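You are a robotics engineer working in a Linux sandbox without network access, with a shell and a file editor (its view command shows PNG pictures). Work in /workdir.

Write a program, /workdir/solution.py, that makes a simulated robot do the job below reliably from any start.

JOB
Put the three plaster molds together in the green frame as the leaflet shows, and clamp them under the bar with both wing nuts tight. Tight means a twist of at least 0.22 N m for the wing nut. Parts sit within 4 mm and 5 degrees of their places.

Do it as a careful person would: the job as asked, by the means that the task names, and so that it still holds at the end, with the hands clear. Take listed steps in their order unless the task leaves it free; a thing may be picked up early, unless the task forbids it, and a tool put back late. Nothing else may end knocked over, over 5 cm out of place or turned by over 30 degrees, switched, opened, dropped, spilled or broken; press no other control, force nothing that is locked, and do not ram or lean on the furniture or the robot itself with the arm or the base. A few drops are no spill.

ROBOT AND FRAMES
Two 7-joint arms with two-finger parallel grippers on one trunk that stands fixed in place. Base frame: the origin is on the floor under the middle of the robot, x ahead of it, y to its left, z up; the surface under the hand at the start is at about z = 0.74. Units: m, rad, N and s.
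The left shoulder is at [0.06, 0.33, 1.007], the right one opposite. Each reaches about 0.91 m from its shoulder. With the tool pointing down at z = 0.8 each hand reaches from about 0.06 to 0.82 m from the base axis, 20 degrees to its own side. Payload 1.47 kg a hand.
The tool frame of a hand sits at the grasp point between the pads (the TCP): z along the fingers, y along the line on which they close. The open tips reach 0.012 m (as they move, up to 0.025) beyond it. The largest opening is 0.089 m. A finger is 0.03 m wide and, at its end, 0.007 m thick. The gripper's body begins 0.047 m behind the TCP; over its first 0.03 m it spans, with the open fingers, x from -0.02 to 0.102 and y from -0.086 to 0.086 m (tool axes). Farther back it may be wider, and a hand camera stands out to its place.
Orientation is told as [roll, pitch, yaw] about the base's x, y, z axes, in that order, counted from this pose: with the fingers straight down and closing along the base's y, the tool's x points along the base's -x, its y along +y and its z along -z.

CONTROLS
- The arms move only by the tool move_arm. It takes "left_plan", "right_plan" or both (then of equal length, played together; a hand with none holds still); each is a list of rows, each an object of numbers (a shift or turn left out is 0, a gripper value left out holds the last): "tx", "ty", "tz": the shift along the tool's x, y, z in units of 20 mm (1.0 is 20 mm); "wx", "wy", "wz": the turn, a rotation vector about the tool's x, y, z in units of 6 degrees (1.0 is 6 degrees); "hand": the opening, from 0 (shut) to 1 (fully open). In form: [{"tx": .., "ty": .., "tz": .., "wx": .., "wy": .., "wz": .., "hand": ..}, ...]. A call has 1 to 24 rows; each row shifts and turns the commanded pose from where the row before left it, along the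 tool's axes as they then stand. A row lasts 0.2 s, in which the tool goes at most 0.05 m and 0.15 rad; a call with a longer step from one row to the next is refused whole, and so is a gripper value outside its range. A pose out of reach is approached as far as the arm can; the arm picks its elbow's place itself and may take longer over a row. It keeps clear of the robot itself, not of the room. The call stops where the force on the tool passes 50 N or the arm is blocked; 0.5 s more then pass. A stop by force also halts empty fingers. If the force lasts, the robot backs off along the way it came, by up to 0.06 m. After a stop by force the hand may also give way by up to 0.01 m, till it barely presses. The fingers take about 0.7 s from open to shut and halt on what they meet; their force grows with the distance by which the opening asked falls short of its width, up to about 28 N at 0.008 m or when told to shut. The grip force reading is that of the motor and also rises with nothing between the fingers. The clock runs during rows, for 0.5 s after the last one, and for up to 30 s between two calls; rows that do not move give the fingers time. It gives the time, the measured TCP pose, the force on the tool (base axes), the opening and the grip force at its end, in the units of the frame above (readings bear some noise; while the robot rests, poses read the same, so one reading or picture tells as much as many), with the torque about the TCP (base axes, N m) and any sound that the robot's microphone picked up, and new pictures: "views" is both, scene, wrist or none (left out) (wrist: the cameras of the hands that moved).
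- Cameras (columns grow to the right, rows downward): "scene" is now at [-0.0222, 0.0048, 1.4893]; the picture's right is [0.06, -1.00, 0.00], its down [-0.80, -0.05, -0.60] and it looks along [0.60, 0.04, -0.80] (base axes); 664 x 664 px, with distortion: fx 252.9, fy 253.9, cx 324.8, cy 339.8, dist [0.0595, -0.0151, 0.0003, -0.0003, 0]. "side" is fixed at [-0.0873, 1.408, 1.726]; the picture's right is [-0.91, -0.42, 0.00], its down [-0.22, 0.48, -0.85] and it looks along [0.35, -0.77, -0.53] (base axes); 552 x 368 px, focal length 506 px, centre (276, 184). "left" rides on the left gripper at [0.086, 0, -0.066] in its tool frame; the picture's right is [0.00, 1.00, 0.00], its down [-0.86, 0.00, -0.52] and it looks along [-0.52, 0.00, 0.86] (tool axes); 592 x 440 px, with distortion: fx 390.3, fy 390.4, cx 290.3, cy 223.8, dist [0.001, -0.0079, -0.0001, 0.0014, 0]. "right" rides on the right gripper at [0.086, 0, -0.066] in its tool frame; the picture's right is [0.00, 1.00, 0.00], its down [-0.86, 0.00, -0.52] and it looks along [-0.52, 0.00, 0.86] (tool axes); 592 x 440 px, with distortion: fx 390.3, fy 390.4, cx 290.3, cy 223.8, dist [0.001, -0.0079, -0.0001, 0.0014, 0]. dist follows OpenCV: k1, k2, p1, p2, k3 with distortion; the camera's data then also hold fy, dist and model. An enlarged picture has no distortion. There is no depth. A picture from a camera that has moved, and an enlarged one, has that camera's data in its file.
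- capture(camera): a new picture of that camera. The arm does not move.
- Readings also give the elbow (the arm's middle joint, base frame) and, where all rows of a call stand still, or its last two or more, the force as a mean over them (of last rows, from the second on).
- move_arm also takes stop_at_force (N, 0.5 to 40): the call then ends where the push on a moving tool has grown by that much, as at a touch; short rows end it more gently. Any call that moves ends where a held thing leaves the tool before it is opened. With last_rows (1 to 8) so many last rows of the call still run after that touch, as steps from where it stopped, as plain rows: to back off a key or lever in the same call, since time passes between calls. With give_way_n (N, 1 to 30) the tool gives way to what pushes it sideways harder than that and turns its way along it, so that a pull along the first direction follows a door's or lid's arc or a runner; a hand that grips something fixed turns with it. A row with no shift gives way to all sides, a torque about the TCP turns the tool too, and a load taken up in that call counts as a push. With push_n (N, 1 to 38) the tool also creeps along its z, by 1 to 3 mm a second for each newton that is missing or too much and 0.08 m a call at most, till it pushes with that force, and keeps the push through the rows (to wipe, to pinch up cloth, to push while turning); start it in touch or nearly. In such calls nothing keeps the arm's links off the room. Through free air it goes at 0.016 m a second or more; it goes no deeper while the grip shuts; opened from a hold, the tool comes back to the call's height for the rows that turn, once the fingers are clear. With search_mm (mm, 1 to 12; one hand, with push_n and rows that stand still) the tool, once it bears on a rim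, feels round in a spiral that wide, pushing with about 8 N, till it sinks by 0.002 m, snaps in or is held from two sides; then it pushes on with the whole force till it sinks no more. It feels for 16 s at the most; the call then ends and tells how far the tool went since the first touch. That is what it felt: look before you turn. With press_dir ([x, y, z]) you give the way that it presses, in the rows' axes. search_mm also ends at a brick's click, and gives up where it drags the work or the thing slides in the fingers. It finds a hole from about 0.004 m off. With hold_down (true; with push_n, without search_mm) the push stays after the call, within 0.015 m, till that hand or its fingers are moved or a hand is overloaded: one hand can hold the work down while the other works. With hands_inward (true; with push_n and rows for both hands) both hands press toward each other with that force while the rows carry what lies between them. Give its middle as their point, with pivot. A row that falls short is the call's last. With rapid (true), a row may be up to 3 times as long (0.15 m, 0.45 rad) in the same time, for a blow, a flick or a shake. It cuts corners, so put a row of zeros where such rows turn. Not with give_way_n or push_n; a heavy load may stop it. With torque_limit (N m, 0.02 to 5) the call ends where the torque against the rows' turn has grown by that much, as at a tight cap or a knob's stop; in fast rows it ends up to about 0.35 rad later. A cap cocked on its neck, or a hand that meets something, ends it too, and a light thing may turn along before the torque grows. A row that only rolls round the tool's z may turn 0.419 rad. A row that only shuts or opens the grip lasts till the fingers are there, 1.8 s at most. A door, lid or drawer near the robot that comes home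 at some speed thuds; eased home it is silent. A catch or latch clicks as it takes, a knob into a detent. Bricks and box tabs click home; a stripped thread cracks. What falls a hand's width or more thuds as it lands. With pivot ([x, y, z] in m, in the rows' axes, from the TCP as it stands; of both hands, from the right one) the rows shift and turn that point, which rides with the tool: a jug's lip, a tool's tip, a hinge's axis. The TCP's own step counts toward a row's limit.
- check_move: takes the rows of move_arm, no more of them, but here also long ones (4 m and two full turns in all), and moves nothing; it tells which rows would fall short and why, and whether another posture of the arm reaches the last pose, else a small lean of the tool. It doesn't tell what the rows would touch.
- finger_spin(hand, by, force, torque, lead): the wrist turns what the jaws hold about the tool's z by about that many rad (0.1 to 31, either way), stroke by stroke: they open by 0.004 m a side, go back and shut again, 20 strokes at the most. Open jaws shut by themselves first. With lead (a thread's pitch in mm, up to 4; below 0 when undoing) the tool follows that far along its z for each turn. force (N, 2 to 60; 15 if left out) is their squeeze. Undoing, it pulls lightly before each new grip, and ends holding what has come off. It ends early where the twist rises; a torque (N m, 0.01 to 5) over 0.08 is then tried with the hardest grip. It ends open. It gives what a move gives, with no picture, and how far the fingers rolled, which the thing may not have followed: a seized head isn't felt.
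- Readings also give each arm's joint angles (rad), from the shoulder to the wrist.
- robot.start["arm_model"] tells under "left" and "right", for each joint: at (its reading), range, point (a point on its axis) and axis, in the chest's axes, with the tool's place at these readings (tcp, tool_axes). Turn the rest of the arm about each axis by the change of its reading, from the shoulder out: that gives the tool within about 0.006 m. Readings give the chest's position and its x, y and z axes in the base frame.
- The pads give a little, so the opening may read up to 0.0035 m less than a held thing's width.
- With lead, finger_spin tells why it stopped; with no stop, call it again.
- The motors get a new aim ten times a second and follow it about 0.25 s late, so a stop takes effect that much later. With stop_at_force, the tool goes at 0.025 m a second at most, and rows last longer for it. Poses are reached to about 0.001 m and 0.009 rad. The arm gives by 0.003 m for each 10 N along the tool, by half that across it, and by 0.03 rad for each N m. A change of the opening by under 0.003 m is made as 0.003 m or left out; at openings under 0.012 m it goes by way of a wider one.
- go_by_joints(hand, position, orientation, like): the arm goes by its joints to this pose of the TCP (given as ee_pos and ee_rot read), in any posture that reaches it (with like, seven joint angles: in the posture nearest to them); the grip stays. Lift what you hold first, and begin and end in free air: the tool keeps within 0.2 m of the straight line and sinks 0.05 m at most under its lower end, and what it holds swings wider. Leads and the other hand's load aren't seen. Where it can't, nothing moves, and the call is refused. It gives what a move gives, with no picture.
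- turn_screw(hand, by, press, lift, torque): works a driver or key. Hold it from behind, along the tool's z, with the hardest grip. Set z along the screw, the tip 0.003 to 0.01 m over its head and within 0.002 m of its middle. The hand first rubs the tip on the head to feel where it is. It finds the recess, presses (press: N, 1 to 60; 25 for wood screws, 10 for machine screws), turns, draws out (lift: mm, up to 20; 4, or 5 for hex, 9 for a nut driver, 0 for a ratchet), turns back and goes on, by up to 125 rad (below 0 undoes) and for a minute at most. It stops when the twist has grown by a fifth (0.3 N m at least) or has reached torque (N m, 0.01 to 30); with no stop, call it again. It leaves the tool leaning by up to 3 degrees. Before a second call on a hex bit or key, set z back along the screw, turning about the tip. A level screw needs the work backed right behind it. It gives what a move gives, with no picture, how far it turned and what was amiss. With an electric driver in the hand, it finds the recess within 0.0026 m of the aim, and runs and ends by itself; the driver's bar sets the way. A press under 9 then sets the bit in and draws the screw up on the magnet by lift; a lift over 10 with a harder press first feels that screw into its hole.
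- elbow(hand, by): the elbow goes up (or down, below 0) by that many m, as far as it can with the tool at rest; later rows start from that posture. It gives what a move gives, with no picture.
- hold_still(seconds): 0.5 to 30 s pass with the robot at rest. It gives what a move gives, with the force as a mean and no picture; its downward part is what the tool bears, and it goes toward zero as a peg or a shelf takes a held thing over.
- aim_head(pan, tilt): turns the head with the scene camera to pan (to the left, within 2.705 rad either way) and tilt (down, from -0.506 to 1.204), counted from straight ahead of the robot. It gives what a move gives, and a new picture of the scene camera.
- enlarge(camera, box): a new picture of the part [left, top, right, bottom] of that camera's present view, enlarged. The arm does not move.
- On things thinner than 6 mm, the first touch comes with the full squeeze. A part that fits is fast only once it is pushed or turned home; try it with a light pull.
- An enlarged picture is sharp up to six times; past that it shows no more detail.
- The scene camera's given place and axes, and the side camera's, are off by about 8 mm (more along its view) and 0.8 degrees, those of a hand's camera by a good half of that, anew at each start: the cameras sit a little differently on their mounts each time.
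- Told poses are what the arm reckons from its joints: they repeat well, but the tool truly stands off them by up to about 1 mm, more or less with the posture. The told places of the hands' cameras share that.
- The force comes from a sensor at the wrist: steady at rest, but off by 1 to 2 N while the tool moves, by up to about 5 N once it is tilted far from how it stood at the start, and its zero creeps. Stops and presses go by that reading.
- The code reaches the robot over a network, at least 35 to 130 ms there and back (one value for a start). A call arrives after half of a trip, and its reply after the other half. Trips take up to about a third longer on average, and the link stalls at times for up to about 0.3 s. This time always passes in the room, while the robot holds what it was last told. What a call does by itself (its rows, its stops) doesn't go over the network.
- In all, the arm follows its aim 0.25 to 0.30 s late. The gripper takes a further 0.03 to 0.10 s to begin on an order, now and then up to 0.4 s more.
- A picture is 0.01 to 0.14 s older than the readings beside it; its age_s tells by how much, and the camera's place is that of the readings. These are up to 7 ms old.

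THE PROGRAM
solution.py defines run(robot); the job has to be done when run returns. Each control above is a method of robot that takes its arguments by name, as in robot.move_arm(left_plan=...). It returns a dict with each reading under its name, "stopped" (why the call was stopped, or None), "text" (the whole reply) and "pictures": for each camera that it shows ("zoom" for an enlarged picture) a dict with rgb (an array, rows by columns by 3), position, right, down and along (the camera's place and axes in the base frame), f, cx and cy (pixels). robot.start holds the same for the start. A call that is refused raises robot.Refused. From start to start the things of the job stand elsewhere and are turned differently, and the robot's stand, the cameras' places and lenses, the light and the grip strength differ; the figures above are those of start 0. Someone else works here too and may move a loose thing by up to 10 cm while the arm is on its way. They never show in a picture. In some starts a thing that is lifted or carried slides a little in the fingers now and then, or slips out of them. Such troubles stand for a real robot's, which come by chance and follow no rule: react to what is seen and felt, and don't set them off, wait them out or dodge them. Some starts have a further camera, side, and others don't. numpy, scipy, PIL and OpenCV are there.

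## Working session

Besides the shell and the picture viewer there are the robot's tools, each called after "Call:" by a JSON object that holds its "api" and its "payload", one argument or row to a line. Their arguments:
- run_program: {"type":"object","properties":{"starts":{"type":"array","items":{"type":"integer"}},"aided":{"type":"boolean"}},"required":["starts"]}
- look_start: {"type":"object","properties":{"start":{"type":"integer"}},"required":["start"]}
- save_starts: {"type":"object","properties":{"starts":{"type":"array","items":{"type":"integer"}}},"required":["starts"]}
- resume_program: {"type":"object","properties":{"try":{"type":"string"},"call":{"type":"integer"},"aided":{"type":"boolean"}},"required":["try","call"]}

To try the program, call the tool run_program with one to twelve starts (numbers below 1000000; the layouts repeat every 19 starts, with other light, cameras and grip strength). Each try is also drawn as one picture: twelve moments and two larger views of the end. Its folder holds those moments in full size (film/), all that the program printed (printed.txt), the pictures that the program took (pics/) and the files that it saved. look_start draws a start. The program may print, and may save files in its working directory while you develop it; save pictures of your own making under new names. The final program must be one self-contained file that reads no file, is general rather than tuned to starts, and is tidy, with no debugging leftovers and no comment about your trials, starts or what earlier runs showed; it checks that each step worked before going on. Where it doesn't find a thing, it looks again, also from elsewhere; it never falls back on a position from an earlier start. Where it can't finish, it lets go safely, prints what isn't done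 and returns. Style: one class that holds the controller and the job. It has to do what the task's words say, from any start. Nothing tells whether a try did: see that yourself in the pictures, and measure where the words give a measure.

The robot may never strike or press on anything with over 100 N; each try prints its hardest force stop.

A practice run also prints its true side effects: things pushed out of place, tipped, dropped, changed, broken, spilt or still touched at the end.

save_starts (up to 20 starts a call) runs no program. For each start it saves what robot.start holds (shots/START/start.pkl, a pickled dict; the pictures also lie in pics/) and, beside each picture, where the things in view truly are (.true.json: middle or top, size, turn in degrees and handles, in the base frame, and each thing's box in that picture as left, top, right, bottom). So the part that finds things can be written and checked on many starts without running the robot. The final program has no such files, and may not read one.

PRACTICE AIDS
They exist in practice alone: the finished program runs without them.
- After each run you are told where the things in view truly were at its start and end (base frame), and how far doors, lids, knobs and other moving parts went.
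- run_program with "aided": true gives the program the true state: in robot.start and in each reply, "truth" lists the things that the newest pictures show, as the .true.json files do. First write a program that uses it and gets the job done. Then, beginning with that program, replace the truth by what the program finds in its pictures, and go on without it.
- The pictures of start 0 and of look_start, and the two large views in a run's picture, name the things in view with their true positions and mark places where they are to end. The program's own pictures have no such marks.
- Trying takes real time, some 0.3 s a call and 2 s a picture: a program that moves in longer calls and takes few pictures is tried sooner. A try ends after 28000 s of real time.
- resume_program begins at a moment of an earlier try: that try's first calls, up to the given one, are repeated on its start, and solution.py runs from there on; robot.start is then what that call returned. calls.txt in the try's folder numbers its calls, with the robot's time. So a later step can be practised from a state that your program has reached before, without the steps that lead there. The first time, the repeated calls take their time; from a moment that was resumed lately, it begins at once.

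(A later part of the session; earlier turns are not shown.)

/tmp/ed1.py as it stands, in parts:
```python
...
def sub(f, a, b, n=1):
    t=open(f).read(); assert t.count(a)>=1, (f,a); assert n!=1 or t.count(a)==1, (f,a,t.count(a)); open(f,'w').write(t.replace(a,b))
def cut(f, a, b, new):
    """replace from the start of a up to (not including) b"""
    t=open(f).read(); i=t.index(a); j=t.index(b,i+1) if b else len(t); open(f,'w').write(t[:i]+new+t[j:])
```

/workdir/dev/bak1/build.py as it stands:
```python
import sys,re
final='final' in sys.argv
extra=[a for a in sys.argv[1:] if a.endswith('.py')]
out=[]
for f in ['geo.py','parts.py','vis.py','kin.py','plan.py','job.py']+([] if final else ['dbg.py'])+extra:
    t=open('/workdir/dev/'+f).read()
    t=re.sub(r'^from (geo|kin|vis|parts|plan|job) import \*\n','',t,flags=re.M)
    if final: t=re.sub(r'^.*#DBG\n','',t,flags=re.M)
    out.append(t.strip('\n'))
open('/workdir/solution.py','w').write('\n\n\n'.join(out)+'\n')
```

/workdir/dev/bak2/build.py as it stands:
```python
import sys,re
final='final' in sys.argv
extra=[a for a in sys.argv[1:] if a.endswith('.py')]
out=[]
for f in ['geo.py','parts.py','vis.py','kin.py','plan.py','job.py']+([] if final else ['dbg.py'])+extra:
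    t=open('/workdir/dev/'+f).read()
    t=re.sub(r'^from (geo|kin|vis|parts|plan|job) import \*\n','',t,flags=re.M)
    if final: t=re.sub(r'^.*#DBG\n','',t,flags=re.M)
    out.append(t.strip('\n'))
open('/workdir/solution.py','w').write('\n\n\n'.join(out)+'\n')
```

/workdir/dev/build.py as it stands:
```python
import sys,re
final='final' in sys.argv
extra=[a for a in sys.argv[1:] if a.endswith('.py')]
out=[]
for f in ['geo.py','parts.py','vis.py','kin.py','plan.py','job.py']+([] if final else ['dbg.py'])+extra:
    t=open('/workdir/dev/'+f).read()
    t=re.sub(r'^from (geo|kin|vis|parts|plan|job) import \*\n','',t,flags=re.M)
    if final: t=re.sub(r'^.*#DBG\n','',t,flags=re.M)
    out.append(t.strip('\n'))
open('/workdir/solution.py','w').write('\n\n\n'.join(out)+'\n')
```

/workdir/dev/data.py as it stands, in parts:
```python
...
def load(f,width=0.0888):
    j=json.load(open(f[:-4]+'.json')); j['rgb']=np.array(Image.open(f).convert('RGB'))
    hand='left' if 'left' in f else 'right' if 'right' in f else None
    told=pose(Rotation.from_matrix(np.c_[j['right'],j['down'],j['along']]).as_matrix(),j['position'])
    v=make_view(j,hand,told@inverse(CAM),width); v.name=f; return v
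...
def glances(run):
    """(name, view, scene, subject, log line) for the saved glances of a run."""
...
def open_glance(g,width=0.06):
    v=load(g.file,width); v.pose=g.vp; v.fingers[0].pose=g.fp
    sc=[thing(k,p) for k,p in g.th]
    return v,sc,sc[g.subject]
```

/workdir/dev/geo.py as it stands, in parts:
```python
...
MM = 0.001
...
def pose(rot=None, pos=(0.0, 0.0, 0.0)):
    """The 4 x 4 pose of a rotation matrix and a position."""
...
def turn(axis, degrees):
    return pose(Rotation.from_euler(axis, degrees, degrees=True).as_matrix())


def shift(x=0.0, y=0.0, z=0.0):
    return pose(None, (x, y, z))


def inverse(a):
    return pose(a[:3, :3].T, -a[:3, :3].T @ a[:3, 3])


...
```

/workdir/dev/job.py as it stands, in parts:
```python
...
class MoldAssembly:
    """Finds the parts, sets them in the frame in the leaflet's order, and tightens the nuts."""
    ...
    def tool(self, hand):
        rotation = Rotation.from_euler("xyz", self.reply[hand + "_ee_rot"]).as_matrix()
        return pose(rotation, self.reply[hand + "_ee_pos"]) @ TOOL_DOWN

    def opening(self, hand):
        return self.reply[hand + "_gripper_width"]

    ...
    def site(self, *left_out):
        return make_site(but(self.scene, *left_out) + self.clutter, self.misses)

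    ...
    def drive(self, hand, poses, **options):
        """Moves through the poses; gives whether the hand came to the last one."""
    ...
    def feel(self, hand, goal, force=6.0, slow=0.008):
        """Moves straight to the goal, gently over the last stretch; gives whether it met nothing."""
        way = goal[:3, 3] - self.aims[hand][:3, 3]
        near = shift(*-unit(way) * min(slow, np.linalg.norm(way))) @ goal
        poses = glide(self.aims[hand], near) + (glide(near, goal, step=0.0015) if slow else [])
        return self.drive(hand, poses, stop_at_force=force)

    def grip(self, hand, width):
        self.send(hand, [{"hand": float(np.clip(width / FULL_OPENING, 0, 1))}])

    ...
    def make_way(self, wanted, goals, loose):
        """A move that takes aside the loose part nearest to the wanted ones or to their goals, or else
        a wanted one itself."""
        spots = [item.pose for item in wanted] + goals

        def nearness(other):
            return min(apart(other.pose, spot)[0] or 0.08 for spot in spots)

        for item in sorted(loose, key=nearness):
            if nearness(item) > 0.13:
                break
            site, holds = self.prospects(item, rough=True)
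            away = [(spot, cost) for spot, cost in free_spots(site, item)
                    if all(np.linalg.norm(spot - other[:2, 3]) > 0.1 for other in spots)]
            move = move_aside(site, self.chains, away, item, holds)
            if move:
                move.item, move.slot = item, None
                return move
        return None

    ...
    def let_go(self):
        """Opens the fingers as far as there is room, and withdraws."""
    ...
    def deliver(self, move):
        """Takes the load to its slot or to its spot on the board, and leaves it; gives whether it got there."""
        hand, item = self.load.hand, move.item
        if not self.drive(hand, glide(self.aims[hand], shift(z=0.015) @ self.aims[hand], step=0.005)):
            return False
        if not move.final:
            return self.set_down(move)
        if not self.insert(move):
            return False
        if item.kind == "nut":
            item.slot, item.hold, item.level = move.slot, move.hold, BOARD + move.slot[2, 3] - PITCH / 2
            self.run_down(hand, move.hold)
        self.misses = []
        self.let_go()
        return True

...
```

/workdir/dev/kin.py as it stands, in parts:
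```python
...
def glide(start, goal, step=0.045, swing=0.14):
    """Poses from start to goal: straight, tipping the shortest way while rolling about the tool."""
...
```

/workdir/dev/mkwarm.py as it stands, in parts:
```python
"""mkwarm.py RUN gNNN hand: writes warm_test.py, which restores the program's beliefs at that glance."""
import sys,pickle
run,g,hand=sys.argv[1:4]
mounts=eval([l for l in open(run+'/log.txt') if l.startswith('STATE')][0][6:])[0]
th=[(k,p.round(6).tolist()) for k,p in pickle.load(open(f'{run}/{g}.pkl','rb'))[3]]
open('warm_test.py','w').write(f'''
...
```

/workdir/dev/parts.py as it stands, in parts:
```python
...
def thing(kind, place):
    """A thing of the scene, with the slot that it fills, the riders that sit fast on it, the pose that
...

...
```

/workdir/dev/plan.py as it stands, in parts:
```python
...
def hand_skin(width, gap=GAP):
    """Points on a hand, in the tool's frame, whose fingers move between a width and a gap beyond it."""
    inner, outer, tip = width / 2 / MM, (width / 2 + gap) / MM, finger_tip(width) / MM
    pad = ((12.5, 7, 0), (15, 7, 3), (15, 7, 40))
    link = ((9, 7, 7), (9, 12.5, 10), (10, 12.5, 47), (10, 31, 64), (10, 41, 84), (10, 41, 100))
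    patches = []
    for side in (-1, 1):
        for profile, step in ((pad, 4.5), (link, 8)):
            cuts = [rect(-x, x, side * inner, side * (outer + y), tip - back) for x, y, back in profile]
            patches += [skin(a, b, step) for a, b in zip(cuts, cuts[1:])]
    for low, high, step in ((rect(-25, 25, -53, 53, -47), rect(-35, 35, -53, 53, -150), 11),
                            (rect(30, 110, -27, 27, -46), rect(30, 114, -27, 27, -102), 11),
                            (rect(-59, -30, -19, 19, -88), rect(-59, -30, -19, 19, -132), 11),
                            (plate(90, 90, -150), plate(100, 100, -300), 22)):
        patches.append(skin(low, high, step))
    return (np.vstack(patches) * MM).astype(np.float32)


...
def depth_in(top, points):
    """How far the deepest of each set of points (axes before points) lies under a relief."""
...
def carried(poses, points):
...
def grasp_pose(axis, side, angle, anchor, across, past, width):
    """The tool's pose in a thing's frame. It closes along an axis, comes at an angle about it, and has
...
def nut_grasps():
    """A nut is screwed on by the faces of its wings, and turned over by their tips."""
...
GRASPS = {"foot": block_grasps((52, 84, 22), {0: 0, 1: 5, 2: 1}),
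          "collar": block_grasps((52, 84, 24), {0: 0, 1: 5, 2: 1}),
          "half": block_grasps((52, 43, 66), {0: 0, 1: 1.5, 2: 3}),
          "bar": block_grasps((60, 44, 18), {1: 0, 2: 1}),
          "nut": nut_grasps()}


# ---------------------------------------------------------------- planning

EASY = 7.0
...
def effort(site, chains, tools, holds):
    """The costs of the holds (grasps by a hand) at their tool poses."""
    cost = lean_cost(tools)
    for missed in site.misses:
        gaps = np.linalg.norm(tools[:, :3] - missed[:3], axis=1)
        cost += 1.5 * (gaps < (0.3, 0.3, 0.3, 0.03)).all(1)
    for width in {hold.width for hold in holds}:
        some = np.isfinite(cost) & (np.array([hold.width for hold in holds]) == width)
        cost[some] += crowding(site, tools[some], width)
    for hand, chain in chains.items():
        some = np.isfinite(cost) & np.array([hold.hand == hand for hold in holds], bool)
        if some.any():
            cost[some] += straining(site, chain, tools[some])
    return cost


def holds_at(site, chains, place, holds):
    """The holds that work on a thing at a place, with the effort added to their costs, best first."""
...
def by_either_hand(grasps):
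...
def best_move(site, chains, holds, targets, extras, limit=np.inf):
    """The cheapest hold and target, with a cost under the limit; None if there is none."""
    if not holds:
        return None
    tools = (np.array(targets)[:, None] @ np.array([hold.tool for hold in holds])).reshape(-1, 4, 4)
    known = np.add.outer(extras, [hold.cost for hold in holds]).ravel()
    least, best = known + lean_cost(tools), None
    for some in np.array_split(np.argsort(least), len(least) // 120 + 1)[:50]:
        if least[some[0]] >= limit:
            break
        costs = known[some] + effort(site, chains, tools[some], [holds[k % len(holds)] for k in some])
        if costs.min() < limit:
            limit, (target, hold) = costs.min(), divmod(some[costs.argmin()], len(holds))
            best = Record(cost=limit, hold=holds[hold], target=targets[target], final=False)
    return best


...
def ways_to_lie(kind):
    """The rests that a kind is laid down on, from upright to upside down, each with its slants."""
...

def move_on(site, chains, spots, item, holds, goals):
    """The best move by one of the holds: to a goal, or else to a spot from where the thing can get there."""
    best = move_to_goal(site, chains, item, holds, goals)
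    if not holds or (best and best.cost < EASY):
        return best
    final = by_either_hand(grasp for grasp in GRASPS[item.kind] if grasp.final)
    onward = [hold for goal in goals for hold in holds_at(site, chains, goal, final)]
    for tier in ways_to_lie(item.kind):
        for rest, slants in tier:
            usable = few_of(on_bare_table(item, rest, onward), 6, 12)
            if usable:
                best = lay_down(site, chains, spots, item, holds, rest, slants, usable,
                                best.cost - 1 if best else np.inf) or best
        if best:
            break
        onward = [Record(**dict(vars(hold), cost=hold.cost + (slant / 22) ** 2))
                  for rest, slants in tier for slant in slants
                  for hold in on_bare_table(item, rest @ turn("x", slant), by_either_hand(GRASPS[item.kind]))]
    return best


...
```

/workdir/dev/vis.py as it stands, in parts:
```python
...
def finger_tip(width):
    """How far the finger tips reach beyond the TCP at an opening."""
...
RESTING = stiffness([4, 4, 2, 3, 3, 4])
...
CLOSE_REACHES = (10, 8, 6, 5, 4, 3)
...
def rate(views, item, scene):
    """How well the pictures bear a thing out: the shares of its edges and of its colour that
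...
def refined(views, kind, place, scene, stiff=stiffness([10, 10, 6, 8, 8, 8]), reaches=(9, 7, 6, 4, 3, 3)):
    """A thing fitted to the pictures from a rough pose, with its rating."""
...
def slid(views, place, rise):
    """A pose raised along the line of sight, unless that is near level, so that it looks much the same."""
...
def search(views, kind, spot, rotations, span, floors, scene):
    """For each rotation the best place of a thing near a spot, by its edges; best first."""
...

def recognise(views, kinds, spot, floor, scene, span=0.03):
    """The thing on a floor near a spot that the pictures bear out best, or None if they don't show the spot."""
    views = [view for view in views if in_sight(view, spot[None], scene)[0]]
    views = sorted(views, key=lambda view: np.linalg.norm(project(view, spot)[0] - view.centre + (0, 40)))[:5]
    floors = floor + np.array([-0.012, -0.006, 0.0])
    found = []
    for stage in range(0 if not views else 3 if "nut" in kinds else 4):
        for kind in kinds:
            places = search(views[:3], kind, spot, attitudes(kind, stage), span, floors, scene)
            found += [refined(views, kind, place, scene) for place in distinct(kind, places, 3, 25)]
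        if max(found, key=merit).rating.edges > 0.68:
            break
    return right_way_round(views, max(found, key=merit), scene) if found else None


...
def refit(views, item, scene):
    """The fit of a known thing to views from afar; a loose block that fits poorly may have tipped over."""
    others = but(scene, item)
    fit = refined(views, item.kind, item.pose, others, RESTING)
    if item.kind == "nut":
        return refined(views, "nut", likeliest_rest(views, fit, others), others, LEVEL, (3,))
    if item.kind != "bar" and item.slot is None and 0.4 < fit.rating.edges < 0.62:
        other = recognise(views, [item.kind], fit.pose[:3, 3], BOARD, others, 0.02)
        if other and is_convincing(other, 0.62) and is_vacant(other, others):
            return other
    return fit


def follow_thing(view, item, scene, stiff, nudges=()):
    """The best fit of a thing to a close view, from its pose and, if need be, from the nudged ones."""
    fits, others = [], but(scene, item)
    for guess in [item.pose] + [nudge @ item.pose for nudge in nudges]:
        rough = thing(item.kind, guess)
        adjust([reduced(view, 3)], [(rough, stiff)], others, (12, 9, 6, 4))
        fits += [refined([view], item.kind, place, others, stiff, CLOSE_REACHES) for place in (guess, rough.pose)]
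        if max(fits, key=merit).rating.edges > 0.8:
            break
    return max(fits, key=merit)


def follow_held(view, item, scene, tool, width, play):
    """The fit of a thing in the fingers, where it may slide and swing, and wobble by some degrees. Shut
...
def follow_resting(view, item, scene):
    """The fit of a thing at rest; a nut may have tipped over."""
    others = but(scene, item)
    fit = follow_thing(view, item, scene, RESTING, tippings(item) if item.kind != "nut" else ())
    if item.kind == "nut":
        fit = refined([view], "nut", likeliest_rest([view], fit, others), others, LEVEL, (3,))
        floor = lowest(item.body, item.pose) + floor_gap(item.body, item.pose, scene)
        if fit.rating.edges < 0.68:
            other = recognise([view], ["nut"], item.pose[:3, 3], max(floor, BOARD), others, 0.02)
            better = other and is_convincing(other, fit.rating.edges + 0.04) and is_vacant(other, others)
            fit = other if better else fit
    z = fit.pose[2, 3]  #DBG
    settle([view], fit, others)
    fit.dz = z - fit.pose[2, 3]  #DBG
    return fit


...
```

```bash
cd /workdir/runs; for d in 038_*; do echo $d; grep "^SURVEY\|^LOOK\|^STUDY\|nuts at\|short\|forget\|^END\|aside\|Error" $d/log.txt | cut -c1-150; done; awk '/MOVE nut/{f=1} f' 038_start56/log.txt | grep "^MOVE\|depths\|width\|floor at\|glance\|saved" | cut -c1-165 | sed -n 1,130p
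```

```text
038_start103
SURVEY t 17.7
  forget collar [515.8, -298.8, 760.9] yaw 91.2 tilt 21.7 R0.85/0.72/1.70
LOOK FOR [ 0.576 -0.168  0.919] ['collar'] t 562.8
SURVEY t 613.4
  forget nut [333.4, 99.9, 753.4] yaw -179.8 tilt 136.4 R0.59/0.78/1.21
LOOK NEARER [0.333 0.096 0.76 ] ['nut'] t 693.3
STUDY 3 nut [352.5, 264.0, 759.2] yaw 120.0 tilt 119.0 -> nut [351.8, 263.6, 759.4] yaw 120.2 tilt 119.2 0.83 t 865.6
STUDY 3 nut [335.1, 99.4, 757.8] yaw 177.4 tilt 137.0 -> nut [335.3, 99.0, 757.4] yaw 179.9 tilt 138.8 0.68 t 886.3
STUDY 3 nut [333.0, 98.4, 754.2] yaw -177.8 tilt 137.7 -> nut [335.2, 99.1, 757.6] yaw -175.6 tilt 137.7 0.69 t 949.2
  forget nut [420.3, 84.4, 760.0] yaw 177.9 tilt 100.7 R0.71/0.99/1.31
LOOK FOR [0.42  0.092 0.795] ['nut'] t 981.9
STUDY 3 nut [335.1, 98.9, 756.4] yaw -172.4 tilt 139.2 -> nut [335.4, 98.8, 757.6] yaw -172.3 tilt 139.5 0.83 t 1022.7
STUDY 3 nut [333.6, 99.0, 756.5] yaw -172.4 tilt 139.6 -> nut [335.1, 98.7, 757.7] yaw -172.6 tilt 139.2 0.81 t 1219.3
nuts at [142.4, 142.5]
END t 1728.3
038_start105
SURVEY t 19.3
LOOK NEARER [ 0.341 -0.158  0.759] [] t 90.4
  forget nut [341.4, -160.1, 759.2] yaw 166.1 tilt 119.0 R0.58/0.76/1.18
LOOK FOR [0.484 0.178 0.785] [] t 286.0
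  forget half [485.1, 173.8, 785.0] yaw -65.1 tilt 0.0 R0.75/0.96/2.45
STUDY 3 nut [341.3, -160.2, 759.2] yaw 166.9 tilt 119.0 -> nut [342.0, -163.5, 758.0] yaw -178.4 tilt 141.3 0.82 t 730.8
nuts at [142.3, 142.7]
END t 1449.0
038_start108
SURVEY t 17.7
SURVEY t 711.2
SURVEY t 853.8
    raise RuntimeError("no way was found to go on with the " + steps[0][0])
RuntimeError: no way was found to go on with the bar
END t 943.9
038_start109
SURVEY t 16.8
LOOK FOR [0.622 0.267 0.785] [] t 356.6
  forget half [621.7, 269.8, 785.0] yaw 113.8 tilt 0.0 R0.83/0.92/2.71
STUDY 3 nut [341.9, 194.2, 759.2] yaw 115.8 tilt 119.0 -> nut [342.1, 194.7, 759.3] yaw 115.8 tilt 119.1 0.82 t 692.7
nuts at [142.5, 142.6]
END t 1342.2
038_start56
SURVEY t 18.9
  forget collar [391.0, -433.8, 752.0] yaw 91.2 tilt 0.0 R0.87/0.59/2.03
LOOK FOR [ 0.48  -0.363  0.892] ['collar'] t 498.4
SURVEY t 597.4
SURVEY t 725.8
STUDY 3 nut [347.5, 36.0, 760.5] yaw -24.1 tilt 123.6 -> nut [347.1, 35.9, 759.7] yaw -23.6 tilt 123.2 0.9 t 920.8
STUDY 3 nut [359.6, 132.0, 759.2] yaw -9.7 tilt 119.0 -> nut [359.9, 131.6, 759.8] yaw -9.8 tilt 119.6 0.91 t 941.6
STUDY 3 nut [360.2, 133.7, 759.2] yaw -10.0 tilt 119.0 -> nut [359.9, 131.7, 759.9] yaw -9.8 tilt 119.6 0.9 t 1005.2
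  forget nut [359.7, 132.1, 759.9] yaw -10.0 tilt 119.6 R0.66/0.83/1.22
LOOK FOR [0.393 0.131 0.856] ['nut'] t 1035.8
  forget nut [406.4, 163.5, 764.0] yaw 1.2 tilt 0.0 R0.67/0.79/0.80
LOOK FOR [0.497 0.049 0.937] ['nut'] t 1292.7
  forget nut [436.1, 91.5, 764.0] yaw 179.3 tilt 0.0 R0.70/0.67/0.68
LOOK FOR [0.501 0.011 0.941] ['nut'] t 1501.2
nuts at [142.4, 142.6]
END t 2010.3
MOVE nut [347.1, 35.9, 759.7] yaw -23.6 tilt 123.2 left park 8.7 w 0.046  lean 24 2 to [0.405 0.035 0.76 ] t 941.6
  glance  nut [346.8, 36.4, 759.7] yaw -23.3 tilt 123.2 e0.77 c0.53 l0.23 moved [-0.2  0.5  0.   0.  -0.   0.3] dz -0.5
  saved g056
  depths [-3.4, -3.4, -3.4]
  floor at -4.9 2.2
  width 0.0459 0.046 [1.2 0.2 2.2]
  glance held nut [404.8, 33.0, 786.8] yaw 179.3 tilt 96.2 e0.94 c0.50 l0.23 moved [-0.7 -0.5  0.   1.4  0.4 -0.7] dz -0.6
  saved g057
  glance  nut [404.8, 35.4, 759.2] yaw 176.4 tilt 119.0 e0.88 c0.90 l0.26 moved [ -0.2   0.4  -0.9 -21.5   0.7  -3.5] dz -1.6
  saved g058
  glance study nut [359.9, 131.7, 759.9] yaw -9.8 tilt 119.6 e0 c0 l0
  saved g059
  glance study nut [359.9, 131.7, 759.9] yaw -9.8 tilt 119.6 e0 c0 l0
  saved g060
  glance study nut [359.9, 131.7, 759.9] yaw -9.8 tilt 119.6 e0 c0 l0
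  saved g061
MOVE nut [359.9, 131.7, 759.9] yaw -9.8 tilt 119.6 left park 8.7 w 0.046  lean 65 31 to [0.405 0.13  0.767] t 1005.2
  glance  nut [359.7, 132.1, 759.9] yaw -10.0 tilt 119.6 e0.80 c0.54 l0.22 moved [-0.2  0.4  0.   0.  -0.  -0.3] dz -0.8
  saved g062
  depths [-1.0, -1.0, -1.0]
  floor at -0.6 1.0
  width 0.0459 0.046 [ 0.6 -0.1 -0.3]
MOVE nut [404.7, 35.9, 759.2] yaw 176.2 tilt 119.0 left park 8.9 w 0.046  lean 54 31 to [0.405 0.035 0.767] t 1055.8
  glance  nut [404.6, 35.3, 759.2] yaw 176.4 tilt 119.0 e0.91 c0.92 l0.25 moved [-0.1 -0.5 -0.  -0.   0.   0.3] dz -1.5
  saved g063
  depths [-0.9, -0.9, -0.9]
  floor at -0.2 1.4
  width 0.0459 0.046 [ 0.6 -0.5 -1.3]
  glance held nut [409.1, 37.9, 791.2] yaw 120.2 tilt 33.8 e0.90 c0.45 l0.23 moved [ 3.3  2.4  0.  -0.1 -0.2 -0. ] dz 1.7
  saved g064
  glance held nut [403.7, 34.7, 792.0] yaw 119.8 tilt 29.2 e0.90 c0.41 l0.23 moved [-1.7 -1.1  0.  -0.2 -0.1 -0.2] dz 1.7
  saved g065
  glance  nut [397.5, 30.3, 764.0] yaw 118.7 tilt 0.0 e0.91 c0.38 l0.25 moved [-7.5 -4.7  0.  -0.  -0.  -1.3] dz 0.7
  saved g066
MOVE nut [397.5, 30.3, 764.0] yaw 118.7 tilt 0.0 left final 0.5 w 0.0033  lean 0 0 to [0.56  0.15  0.902] t 1103.7
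  glance  nut [396.3, 29.2, 764.0] yaw 118.5 tilt 0.0 e0.83 c0.78 l0.23 moved [-1.2 -1.1 -0.  -0.   0.  -0.2] dz 0.2
  saved g067
  depths [-14.5, -14.5, -14.5]
  width 0.004 0.0033 [-0.3  0.1 -0.4]
  glance held nut [559.4, 148.5, 914.1] yaw -109.6 tilt 0.7 e0.86 c0.46 l0.05 moved [-0.7 -1.9  0.  -0.8  0.3  0.2] dz 0.2
  saved g068
  glance  nut [558.9, 149.1, 896.5] yaw 70.5 tilt 0.2 e0.87 c0.75 l0.23 moved [-1.1 -1.2  0.  -0.  -0.   0.1] dz 0.5
  saved g069
MOVE nut [370.3, 148.7, 759.2] yaw -179.5 tilt 119.0 left park 9.5 w 0.046  lean 54 31 to [0.405 0.15  0.767] t 1220.9
  glance  nut [370.2, 147.5, 759.2] yaw -179.3 tilt 119.0 e0.91 c0.90 l0.25 moved [-0.  -1.2 -0.  -0.   0.   0.3] dz -1.0
  saved g070
  depths [-0.9, -0.9, -0.9]
  floor at -0.0 1.4
  width 0.0459 0.046 [ 1.2 -0.  -0.3]
  glance held nut [404.6, 143.9, 792.3] yaw 0.4 tilt 33.4 e0.91 c0.60 l0.22 moved [-0.3 -5.1  0.  -0.8 -0.1  0.5] dz 2.0
  saved g071
  glance held nut [404.6, 148.6, 792.5] yaw -1.4 tilt 34.3 e0.91 c0.61 l0.23 moved [-0.1 -1.3  0.   0.3  0.7 -1.3] dz 1.9
  saved g072
  glance  nut [405.0, 161.8, 764.0] yaw 1.5 tilt 0.0 e0.85 c0.53 l0.25 moved [ 0.  11.8  0.   0.   0.   1.5] dz 0.8
  saved g073
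MOVE nut [405.0, 161.8, 764.0] yaw 1.5 tilt 0.0 right final 0.8 w 0.0033  lean 0 0 to [ 0.56  -0.153  0.902] t 1261.6
  glance  nut [406.4, 163.5, 764.0] yaw 1.2 tilt 0.0 e0.86 c0.77 l0.23 moved [ 1.3  1.6  0.  -0.   0.  -0.3] dz 0.6
  saved g074
  depths [-14.5, -14.5, -14.5]
  width 0.004 0.0033 [-0.3  0.4 -0. ]
MOVE nut [466.8, 93.8, 764.0] yaw 165.0 tilt 0.0 left park 7.2 w 0.046  lean 65 47 to [ 0.43  -0.025  0.766] t 1318.7
  glance  nut [467.1, 94.6, 764.0] yaw 165.2 tilt 0.0 e0.84 c0.46 l0.25 moved [ 0.3  0.7 -0.   0.   0.   0.2] dz 0.5
  saved g075
  depths [71.0, 52.9, -1.6]
  glance  nut [467.0, 94.1, 764.0] yaw 165.1 tilt 0.0 e0.86 c0.58 l0.21 moved [-0.2 -0.5  0.  -0.  -0.  -0.1] dz 0.9
  saved g076
MOVE nut [467.0, 94.1, 764.0] yaw 165.1 tilt 0.0 left park 8.7 w 0.046  lean 65 47 to [ 0.43  -0.025  0.766] t 1338.3
  glance  nut [467.3, 94.6, 764.0] yaw 165.2 tilt 0.0 e0.85 c0.47 l0.25 moved [ 0.3  0.5 -0.   0.   0.   0.1] dz 0.7
  saved g077
  depths [71.0, 52.9, -1.6]
  glance  nut [467.1, 94.1, 764.0] yaw 165.1 tilt 0.0 e0.89 c0.57 l0.21 moved [-0.2 -0.5  0.  -0.  -0.  -0.1] dz 1.3
  saved g078
MOVE nut [467.1, 94.1, 764.0] yaw 165.1 tilt 0.0 left park 10.2 w 0.046  lean 65 47 to [ 0.43  -0.025  0.766] t 1353.1
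  glance  nut [467.4, 94.3, 764.0] yaw 165.3 tilt 0.0 e0.86 c0.46 l0.25 moved [ 0.3  0.2 -0.   0.   0.   0.1] dz 0.6
  saved g079
  depths [71.0, 52.9, -1.6]
  glance  nut [467.2, 94.1, 764.0] yaw 165.0 tilt 0.0 e0.87 c0.59 l0.21 moved [-0.2 -0.2  0.  -0.   0.  -0.2] dz 1.5
  saved g080
MOVE nut [467.2, 94.1, 764.0] yaw 165.0 tilt 0.0 left park 11.7 w 0.046  lean 65 47 to [ 0.43  -0.025  0.766] t 1367.4
  glance  nut [467.2, 94.3, 764.0] yaw 165.1 tilt 0.0 e0.86 c0.47 l0.25 moved [ 0.   0.2 -0.   0.   0.   0.1] dz 0.4
  saved g081
  depths [71.0, 58.9, -1.6]
  glance  nut [467.3, 94.2, 764.0] yaw 165.1 tilt 0.0 e0.86 c0.58 l0.21 moved [ 0.1 -0.1  0.  -0.  -0.   0. ] dz 1.2
  saved g082
MOVE nut [467.3, 94.2, 764.0] yaw 165.1 tilt 0.0 left park 12.7 w 0.046  lean 60 42 to [0.435 0.035 0.766] t 1381.9
  glance  nut [467.1, 94.2, 764.0] yaw 165.1 tilt 0.0 e0.87 c0.49 l0.25 moved [-0.2  0.  -0.   0.   0.  -0.1] dz 0.6
  saved g083
  depths [64.9, 53.4, 22.6]
  glance  nut [467.1, 94.7, 764.0] yaw 165.0 tilt 0.0 e0.82 c0.49 l0.25 moved [-0.1  0.5 -0.   0.  -0.  -0.1] dz 0.0
  saved g084
MOVE nut [467.1, 94.7, 764.0] yaw 165.0 tilt 0.0 left park 14.7 w 0.046  lean 65 47 to [ 0.43  -0.025  0.766] t 1390.3
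  glance  nut [467.1, 94.3, 764.0] yaw 165.3 tilt 0.0 e0.83 c0.46 l0.25 moved [ 0.  -0.4  0.  -0.   0.   0.2] dz 0.5
  saved g085
  depths [71.0, 58.9, -1.6]
  glance  nut [467.0, 94.1, 764.0] yaw 165.1 tilt 0.0 e0.84 c0.60 l0.21 moved [-0.1 -0.1  0.  -0.  -0.  -0.2] dz 1.1
  saved g086
MOVE nut [467.0, 94.1, 764.0] yaw 165.1 tilt 0.0 left park 16.2 w 0.046  lean 65 47 to [ 0.43  -0.025  0.766] t 1404.8
  glance  nut [467.2, 94.6, 764.0] yaw 165.2 tilt 0.0 e0.87 c0.47 l0.25 moved [ 0.2  0.5 -0.   0.  -0.   0.1] dz 0.7
  saved g087
  depths [71.0, 52.9, -1.6]
  glance  nut [467.1, 94.2, 764.0] yaw 165.2 tilt 0.0 e0.86 c0.58 l0.21 moved [-0.1 -0.4  0.  -0.  -0.   0. ] dz 1.1
  saved g088
MOVE nut [467.1, 94.2, 764.0] yaw 165.2 tilt 0.0 left park 17.7 w 0.046  lean 65 47 to [ 0.43  -0.025  0.766] t 1419.6
  glance  nut [467.3, 94.4, 764.0] yaw 165.2 tilt 0.0 e0.86 c0.46 l0.25 moved [ 0.2  0.2 -0.   0.   0.  -0. ] dz 0.5
  saved g089
  depths [71.0, 65.0, -1.6]
  glance  nut [467.1, 94.5, 764.0] yaw 165.2 tilt 0.0 e0.86 c0.58 l0.21 moved [-0.2  0.1  0.  -0.  -0.  -0. ] dz 1.3
  saved g090
MOVE nut [467.1, 94.5, 764.0] yaw 165.2 tilt 0.0 left park 4.1 w 0.046  lean 20 2 to [0.435 0.095 0.766] t 1434.0
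  glance  nut [466.8, 94.8, 764.0] yaw 165.2 tilt 0.0 e0.85 c0.43 l0.25 moved [-0.2  0.3 -0.   0.  -0.   0. ] dz 0.6
  saved g091
  depths [42.8, 42.8, -2.3]
  floor at -2.0 0.8
  width 0.0455 0.046 [ 0.6 -0.6  0.7]
  glance held nut [432.8, 96.0, 791.5] yaw 178.5 tilt 16.7 e0.90 c0.61 l0.23 moved [-1.6  0.6  0.   1.1 -0.6 -1.5] dz 0.8
  saved g092
  glance  nut [434.2, 91.6, 764.0] yaw 179.2 tilt 0.0 e0.90 c0.52 l0.25 moved [-0.8 -3.4  0.  -0.  -0.  -0.8] dz 0.5
  saved g093
MOVE nut [434.2, 91.6, 764.0] yaw 179.2 tilt 0.0 right final 0.6 w 0.0033  lean 0 0 to [ 0.559 -0.151  0.902] t 1469.6
  glance  nut [436.1, 91.5, 764.0] yaw 179.3 tilt 0.0 e0.84 c0.79 l0.24 moved [ 1.9 -0.1 -0.   0.   0.   0.1] dz 0.4
  saved g094
  depths [-14.5, -14.5, -14.5]
  width 0.004 0.0033 [ 0.5  0.1 -0. ]
MOVE nut [468.0, 56.8, 764.0] yaw 168.2 tilt 0.0 left park 1.8 w 0.0033  lean 0 0 to [0.435 0.055 0.764] t 1527.4
  glance  nut [468.4, 56.7, 764.0] yaw 168.2 tilt 0.0 e0.76 c0.61 l0.23 moved [ 0.5 -0.1 -0.  -0.   0.   0.1] dz -0.1
  saved g095
  depths [-14.0, -14.0, -14.0]
  width 0.004 0.0033 [-0.3  0.4 -0.2]
  glance held nut [434.4, 53.7, 788.6] yaw 100.0 tilt 0.2 e0.88 c0.34 l0.06 moved [-0.7 -1.6  0.   0.1  0.   0.1] dz 0.0
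  saved g096
```

```bash
cd /workdir/dev; cat > probe_test.py <<'E'
def run(robot):
    m = MoldAssembly(robot)
    h = "left"
    start = m.tool(h)
    home = shift(-0.025, -0.146 - start[1, 3], 0) @ start
    m.drive(h, glide(m.aims[h], home))
    def probe(home, w, back, axis, sign, room):
        z = 0.865 - back * MM + finger_tip(w)
        a = shift(0.469 - room - home[0, 3], 0, z - home[2, 3]) @ home
        m.drive(h, glide(m.aims[h], shift(a[0, 3] - m.aims[h][0, 3]) @ m.aims[h]))
        m.drive(h, glide(m.aims[h], a))
        ok = m.feel(h, shift(room - 0.003) @ a, 2.5, room - 0.003)
        pts = hand_skin(w, 0.0)
        model = (sign * pts[pts[:, 2] > finger_tip(w) - back * MM][:, axis]).max()
        print("axis", axis, sign, "w", round(m.opening(h), 4), "back", back, ok, "extent %.1f model %.1f" % (1000 * (0.469 - m.tool(h)[0, 3]), 1000 * model))
        m.drive(h, glide(m.aims[h], a))
    for w, backs in ((0.004, (80, 70, 60, 52, 45, 38, 25)), (0.054, (52, 40, 34, 25, 15, 9, 4))):
        m.grip(h, w)
        for back in backs:
            probe(home, w, back, 1, 1, w / 2 + (0.062 if back > 55 else 0.036))
        m.drive(h, glide(m.aims[h], shift(-0.02) @ m.aims[h]))
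    up = shift(0.36 - m.aims[h][0, 3], 0.008, 0.95 - m.aims[h][2, 3]) @ m.aims[h]
    m.drive(h, glide(m.aims[h], up))
    for a in (90, -90):
        if (up @ turn("z", a))[0, 0] < -0.9:
            home = up @ turn("z", a)
    m.drive(h, glide(m.aims[h], home))
    print(m.tool(h).round(2))
    for back in (105, 90, 78, 70, 60, 45, 25, 4):
        probe(home, 0.054, back, 0, -1, 0.05)
    m.drive(h, glide(m.aims[h], home))
E
python build.py probe_test.py
```

```text
(no output)
```

Call:
{"api": "resume_program", "payload": {
  "try": "038_start108",
  "call": 353
}}

```text
start 108: the program ran to its end; ended at 1010 s after 104 calls; force stops 0; side effects: none; picture: runs/040_start108/film.png
truly, at the start (base frame, m): mold foot middle [0.63, 0.321, 0.76], turned -148.0 degrees; mold half middle [0.593, 0.196, 0.785], turned -70.0 degrees; mold half middle [0.513, -0.288, 0.785], turned 76.0 degrees; mold collar middle [0.562, -0.419, 0.764], turned 79.0 degrees; mold foot middle [0.45, 0.285, 0.763], turned -90.0 degrees; mold half middle [0.449, 0.19, 0.785], turned -90.0 degrees; mold half middle [0.437, -0.292, 0.785], turned 147.0 degrees; mold collar middle [0.449, -0.418, 0.764], turned 128.0 degrees; mold foot middle [0.31, 0.3, 0.763], turned 154.0 degrees; mold half middle [0.315, 0.185, 0.785], turned -63.0 degrees; mold half middle [0.299, -0.305, 0.785], turned 26.0 degrees; mold collar middle [0.352, -0.445, 0.763], turned 1.0 degrees; clamp bar middle [0.39, -0.05, 0.761], turned -90.0 degrees; wing nut middle [0.292, -0.021, 0.759], turned 41.0 degrees; wing nut middle [0.328, -0.111, 0.759], turned -5.0 degrees; mold frame middle [0.51, -0.05, 0.821], turned -90.0 degrees
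truly, at the end (base frame, m): mold foot middle [0.511, 0.038, 0.773], turned 90.0 degrees; mold half middle [0.531, 0.038, 0.812], turned -90.0 degrees; mold half middle [0.491, -0.138, 0.812], turned 89.0 degrees; mold collar middle [0.527, -0.137, 0.854], turned 90.0 degrees; mold foot middle [0.511, -0.05, 0.773], turned -90.0 degrees; mold half middle [0.531, -0.051, 0.812], turned -90.0 degrees; mold half middle [0.531, -0.138, 0.812], turned -90.0 degrees; mold collar middle [0.512, -0.051, 0.853], turned -90.0 degrees; mold foot middle [0.511, -0.138, 0.773], turned -90.0 degrees; mold half middle [0.492, 0.039, 0.812], turned 90.0 degrees; mold half middle [0.492, -0.051, 0.812], turned 90.0 degrees; mold collar middle [0.512, 0.038, 0.853], turned -90.0 degrees; clamp bar middle [0.396, 0.023, 0.761], turned -89.0 degrees; wing nut middle [0.358, 0.19, 0.76], turned 89.0 degrees; wing nut middle [0.501, 0.19, 0.759], turned 93.0 degrees; mold board middle [0.45, -0.05, 0.746], turned -90.0 degrees
axis 1 1 w 0.0043 back 80 False extent 53.1 model 53.0
axis 1 1 w 0.0043 back 70 False extent 52.2 model 33.0
axis 1 1 w 0.0043 back 60 False extent 42.7 model 26.8
axis 1 1 w 0.0043 back 52 False extent 27.9 model 14.5
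axis 1 1 w 0.0043 back 45 False extent 19.2 model 14.5
axis 1 1 w 0.0043 back 38 False extent 15.7 model 14.5
axis 1 1 w 0.0043 back 25 False extent 14.7 model 14.5
axis 1 1 w 0.0535 back 52 False extent 50.8 model 39.5
axis 1 1 w 0.0535 back 40 False extent 40.4 model 39.5
axis 1 1 w 0.0535 back 34 False extent 40.2 model 39.5
axis 1 1 w 0.0535 back 25 False extent 39.4 model 39.5
axis 1 1 w 0.0535 back 15 False extent 38.9 model 39.5
axis 1 1 w 0.0535 back 9 False extent 39.1 model 34.0
axis 1 1 w 0.0552 back 4 True extent 3.5 model 34.0
[[-1.   -0.01 -0.    0.36]
 [-0.01  1.   -0.   -0.14]
 [ 0.   -0.   -1.    0.95]
 [ 0.    0.    0.    1.  ]]
axis 0 -1 w 0.0545 back 105 False extent 48.6 model 28.0
axis 0 -1 w 0.054 back 90 False extent 14.3 model 27.0
axis 0 -1 w 0.054 back 78 False extent 3.6 model 25.0
axis 0 -1 w 0.054 back 70 False extent 3.4 model 25.0
axis 0 -1 w 0.054 back 60 False extent 3.3 model 15.0
axis 0 -1 w 0.054 back 45 True extent 2.2 model 15.0
axis 0 -1 w 0.054 back 25 True extent 1.3 model 15.0
axis 0 -1 w 0.054 back 4 True extent 2.2 model 15.0
```

```bash
cd /workdir/dev; cat /tmp/ed1.py | head -20; mkdir -p bak4; cp geo.py parts.py vis.py kin.py plan.py job.py bak4/; python - <<'E'
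exec(open('/tmp/ed1.py').read())
sub('plan.py','''    pad = ((12.5, 7, 0), (15, 7, 3), (15, 7, 40))
    link = ((9, 7, 7), (9, 12.5, 10), (10, 12.5, 47), (10, 31, 64), (10, 41, 84), (10, 41, 100))
''','''    pad, shut = ((12.5, 7, 0), (15, 7, 3), (15, 7, 40)), 1 - outer / 44.4
    link = ((9, 7, 6), (9, 12.5, 9), (10, 13, 42), (10, 30 + 9 * shut, 60), (10, 35.5 + 16 * shut, 70),
            (10, 40 + 14 * shut, 80), (10, 42.5 + 13 * shut, 105))
''')
sub('plan.py',"cost += 1.5 * (gaps <","cost += 2.5 * (gaps <")
sub('plan.py',"best = Record(cost=limit, hold=holds[hold], target=targets[target], final=False)",
 "best = Record(cost=limit, hold=holds[hold], target=targets[target], final=False, sliding=False)")
sub('plan.py','''          "nut": nut_grasps()}
''','''          "nut": nut_grasps()}
ALONG_THE_BAR = [Record(tool=grasp_pose(1, side, 0, (x, 0, 0), 0, past, 0.044), width=0.044,
                        cost=abs(x) / 100 + (past < 0), final=True, rough=False)
                 for side, x, past in product((1, -1), range(-150, 151, 15), (4, -3))]
''')
sub('plan.py','''def move_on(site, chains, spots, item, holds, goals):''','''def slide_clear(site, chains, bar, onward):
    """The best move that slides the bar sideways over the board, to where one of the onward holds can take it."""
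    targets, extras = [], []
    for side in (1, -1):
        for way in np.arange(0.01, 0.1, 0.01):
            place = bar.pose @ shift(0, side * way)
            if depth_in(site.easy, carried(place, bar.body.points)) > 2 * MM:
                break
            for hold in holds_at(site, chains, place, onward)[:1]:
                targets.append(place)
                extras.append(hold.cost + 10 * way)
    best = targets and best_move(site, chains, holds_at(site, chains, bar.pose, by_either_hand(ALONG_THE_BAR)),
                                 targets, extras)
    if best:
        best.sliding = True
    return best or None


def move_on(site, chains, spots, item, holds, goals):''')
sub('plan.py','''    if not holds or (best and best.cost < EASY):
        return best
    final = by_either_hand(grasp for grasp in GRASPS[item.kind] if grasp.final)
    onward = [hold for goal in goals for hold in holds_at(site, chains, goal, final)]
    for tier in ways_to_lie(item.kind):
''','''    if best and best.cost < EASY:
        return best
    final = by_either_hand(grasp for grasp in GRASPS[item.kind] if grasp.final)
    onward = [hold for goal in goals for hold in holds_at(site, chains, goal, final)]
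    if item.kind == "bar" and not holds:
        return slide_clear(site, chains, item, onward)
    for tier in ways_to_lie(item.kind) if holds else ():
''')
sub('job.py','''        hand, item = self.load.hand, move.item
        if not self.drive(hand, glide(''','''        hand, item = self.load.hand, move.item
        if move.sliding:
            self.feel(hand, shift(z=MM) @ move.target @ inverse(self.load.seat), slow=0.0)
            self.let_go()
            return True
        if not self.drive(hand, glide(''')
sub('job.py','''        spots = [item.pose for item in wanted] + goals
''','''        spots, reach = [item.pose for item in wanted] + goals, max(wanted[0].body.radius, 0.05)
''')
sub('job.py',"if nearness(item) > 0.13:","if nearness(item) > reach + 0.08:")
sub('job.py',"other[:2, 3]) > 0.1 for other in spots)]","other[:2, 3]) > reach + 0.05 for other in spots)]")
sub('vis.py','''def recognise(views,''','''def right_way_along(views, fit, scene, stiff):
    """The bar slid along its length has nearly the same edges: the best of its places."""
    trials = [thing("bar", fit.pose @ shift(x)) for x in np.arange(-0.13, 0.131, 0.002)]
    for trial in trials:
        trial.rating = rate(views, trial, scene)
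    return max(fit, refined(views, "bar", max(trials, key=merit).pose, scene, stiff), key=merit)


def recognise(views,''')
sub('vis.py','''    if item.kind != "bar" and item.slot is None and 0.4 < fit''','''    if item.kind == "bar":
        return right_way_along(views, fit, others, RESTING) if item.slot is None else fit
    if item.slot is None and 0.4 < fit''')
sub('vis.py','''        fits += [refined([view], item.kind, place, others, stiff, CLOSE_REACHES) for place in (guess, rough.pose)]
''','''        fits += [refined([view], item.kind, place, others, stiff, CLOSE_REACHES) for place in (guess, rough.pose)]
        if item.kind == "bar" and len(fits) == 2:
            fits.append(right_way_along([view], max(fits, key=merit), others, stiff))
''')
E
cat > /tmp/b1.py <<'E'
from data import *
for run in sorted(glob.glob('/workdir/runs/03[3-8]_*')):
    try: G=glances(run)
    except Exception as e: continue
    for n,g in G.items():
        if ' bar ' not in g.line: continue
        v,sc,it=open_glance(g,0.044 if 'held' in g.line else 0.058)
        t=time.time()
        f=follow_resting(v,it,sc) if 'held' not in g.line else follow_held(v,it,sc,g.fp,0.044,0.5)
        d=(f.pose[:3,3]-it.pose[:3,3])*1000
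        if np.abs(d).max()>1.5 or '108' in run: print(run[-12:],n,'held' in g.line,re.search(r' e[\d.]+',g.line).group(),round(f.rating.edges,2),d.round(1),round(time.time()-t,1))
print('done')
E
./py /tmp/b1.py
```

```text
import re
def sub(f, a, b, n=1):
    t=open(f).read(); assert t.count(a)>=1, (f,a); assert n!=1 or t.count(a)==1, (f,a,t.count(a)); open(f,'w').write(t.replace(a,b))
def cut(f, a, b, new):
    """replace from the start of a up to (not including) b"""
    t=open(f).read(); i=t.index(a); j=t.index(b,i+1) if b else len(t); open(f,'w').write(t[:i]+new+t[j:])
/033_start62 g042 True  e0.98 0.99 [ 0.5 88.6  0. ] 0.4
/033_start64 g045 True  e0.98 0.98 [  0.3 -88.9   0. ] 0.4
/035_start62 g005 True  e0.98 0.98 [ 0.5 88.3 -0. ] 0.3
037_start105 g042 True  e0.97 0.98 [-0.9 89.1  0. ] 0.3
037_start109 g116 True  e0.99 0.99 [15.3 87.6  0. ] 0.2
038_start103 g049 True  e0.97 0.97 [ 0.  88.3  0. ] 0.4
038_start105 g043 True  e0.98 0.98 [ 0.3 89.2  0. ] 0.3
038_start108 g041 False  e0.99 0.99 [-0. -0.  0.] 0.3
038_start108 g042 False  e0.84 0.94 [-1.1 87.9  0. ] 0.3
038_start108 g043 False  e0.58 0.94 [-1.  87.3  0.6] 0.4
038_start108 g044 False  e0.58 0.95 [-1.  87.6  0.5] 0.4
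038_start108 g045 False  e0.57 0.86 [-1.  88.3 -0.1] 0.4
038_start108 g046 False  e0.58 0.88 [-1.  87.6  0. ] 0.4
038_start108 g053 False  e0.85 0.94 [-1. 88.  0.] 0.3
038_start108 g054 False  e0.87 0.99 [-1.1 87.9  0. ] 0.4
038_start108 g055 False  e0.58 0.94 [-1.  87.1  0.4] 0.4
038_start108 g056 False  e0.54 0.91 [-3.3 88.5  0.3] 0.3
038_start109 g045 True  e0.96 0.97 [-0.5 88.2 -7.9] 0.3
038_start109 g046 True  e0.98 0.98 [-0.7 88.7  0. ] 0.3
/038_start56 g048 True  e0.95 0.96 [-0.  88.9  0. ] 0.4
done
```

```bash
cd /workdir/dev; python - <<'E'
exec(open('/tmp/ed1.py').read())
sub('vis.py','''        if item.kind == "bar" and len(fits) == 2:
            fits.append(right_way_along([view], max(fits, key=merit), others, stiff))
''','')
cut('vis.py','def right_way_along','def recognise','''def right_way_along(views, bar, scene):
    """The bar slid along its length has nearly the same edges: its place, or one that is clearly better."""
    trials = [thing("bar", bar.pose @ shift(x)) for x in np.arange(-0.13, 0.131, 0.002)]
    for trial in trials:
        trial.rating = rate(views, trial, scene)
    other = refined(views, "bar", max(trials, key=merit).pose, scene)
    return other if other.rating.edges > bar.rating.edges + 0.04 else bar


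''')
sub('vis.py','right_way_along(views, fit, others, RESTING) if','right_way_along(views, fit, others) if')
sub('vis.py','''    """The fit of a thing at rest; a nut may have tipped over."""''','''    """The fit of a thing at rest; a nut may have tipped over, and the bar have slid."""''')
sub('vis.py','''            fit = other if better else fit
''','''            fit = other if better else fit
    elif item.kind == "bar":
        fit = right_way_along([view], fit, others)
''')
E
./py /tmp/b1.py
```

```text
038_start108 g041 False  e0.99 0.99 [-0. -0.  0.] 0.4
038_start108 g042 False  e0.84 0.94 [-1.1 87.9  0. ] 0.4
038_start108 g043 False  e0.58 0.94 [-1.  87.3  0.7] 0.7
038_start108 g044 False  e0.58 0.96 [-1.  87.6  0.5] 0.7
038_start108 g045 False  e0.57 0.86 [-1.  88.3 -0. ] 0.8
038_start108 g046 False  e0.58 0.88 [-1.  87.6  0.1] 0.7
038_start108 g053 False  e0.85 0.94 [-1. 88.  0.] 0.4
038_start108 g054 False  e0.87 0.99 [-1.1 87.9  0. ] 0.4
038_start108 g055 False  e0.58 0.94 [-1.  87.1  0.5] 0.7
038_start108 g056 False  e0.54 0.91 [-3.3 88.5  0.2] 0.6
done
```

```bash
cd /workdir/dev; ./py mkwarm.py /workdir/runs/038_start108 g053 left; python build.py warm_test.py
```

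```text
(no output)
```

Call:
{"api": "resume_program", "payload": {
  "try": "038_start108",
  "call": 351
}}

```text
start 108: the program ran to its end; ended at 1520 s after 385 calls; force stops 0; side effects: none; picture: runs/041_start108/film.png
truly, at the start (base frame, m): mold foot middle [0.63, 0.321, 0.76], turned -148.0 degrees; mold half middle [0.593, 0.196, 0.785], turned -70.0 degrees; mold half middle [0.513, -0.288, 0.785], turned 76.0 degrees; mold collar middle [0.562, -0.419, 0.764], turned 79.0 degrees; mold foot middle [0.45, 0.285, 0.763], turned -90.0 degrees; mold half middle [0.449, 0.19, 0.785], turned -90.0 degrees; mold half middle [0.437, -0.292, 0.785], turned 147.0 degrees; mold collar middle [0.449, -0.418, 0.764], turned 128.0 degrees; mold foot middle [0.31, 0.3, 0.763], turned 154.0 degrees; mold half middle [0.315, 0.185, 0.785], turned -63.0 degrees; mold half middle [0.299, -0.305, 0.785], turned 26.0 degrees; mold collar middle [0.352, -0.445, 0.763], turned 1.0 degrees; clamp bar middle [0.39, -0.05, 0.761], turned -90.0 degrees; wing nut middle [0.292, -0.021, 0.759], turned 41.0 degrees; wing nut middle [0.328, -0.111, 0.759], turned -5.0 degrees; mold frame middle [0.51, -0.05, 0.821], turned -90.0 degrees
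truly, at the end (base frame, m): mold foot middle [0.51, 0.038, 0.773], turned 90.0 degrees; mold half middle [0.531, 0.038, 0.812], turned -90.0 degrees; mold half middle [0.491, -0.138, 0.812], turned 90.0 degrees; mold collar middle [0.511, -0.138, 0.852], turned 90.0 degrees; mold foot middle [0.51, -0.05, 0.773], turned -90.0 degrees; mold half middle [0.531, -0.051, 0.812], turned -90.0 degrees; mold half middle [0.531, -0.138, 0.812], turned -90.0 degrees; mold collar middle [0.511, -0.051, 0.852], turned -90.0 degrees; mold foot middle [0.511, -0.138, 0.773], turned -90.0 degrees; mold half middle [0.491, 0.038, 0.812], turned 90.0 degrees; mold half middle [0.491, -0.051, 0.812], turned 90.0 degrees; mold collar middle [0.511, 0.038, 0.852], turned -90.0 degrees; clamp bar middle [0.511, -0.049, 0.873], turned -90.0 degrees; wing nut middle [0.51, 0.1, 0.894], turned 29.0 degrees; wing nut middle [0.51, -0.2, 0.894], turned 36.0 degrees
Things lie otherwise than was thought; planning anew.
```

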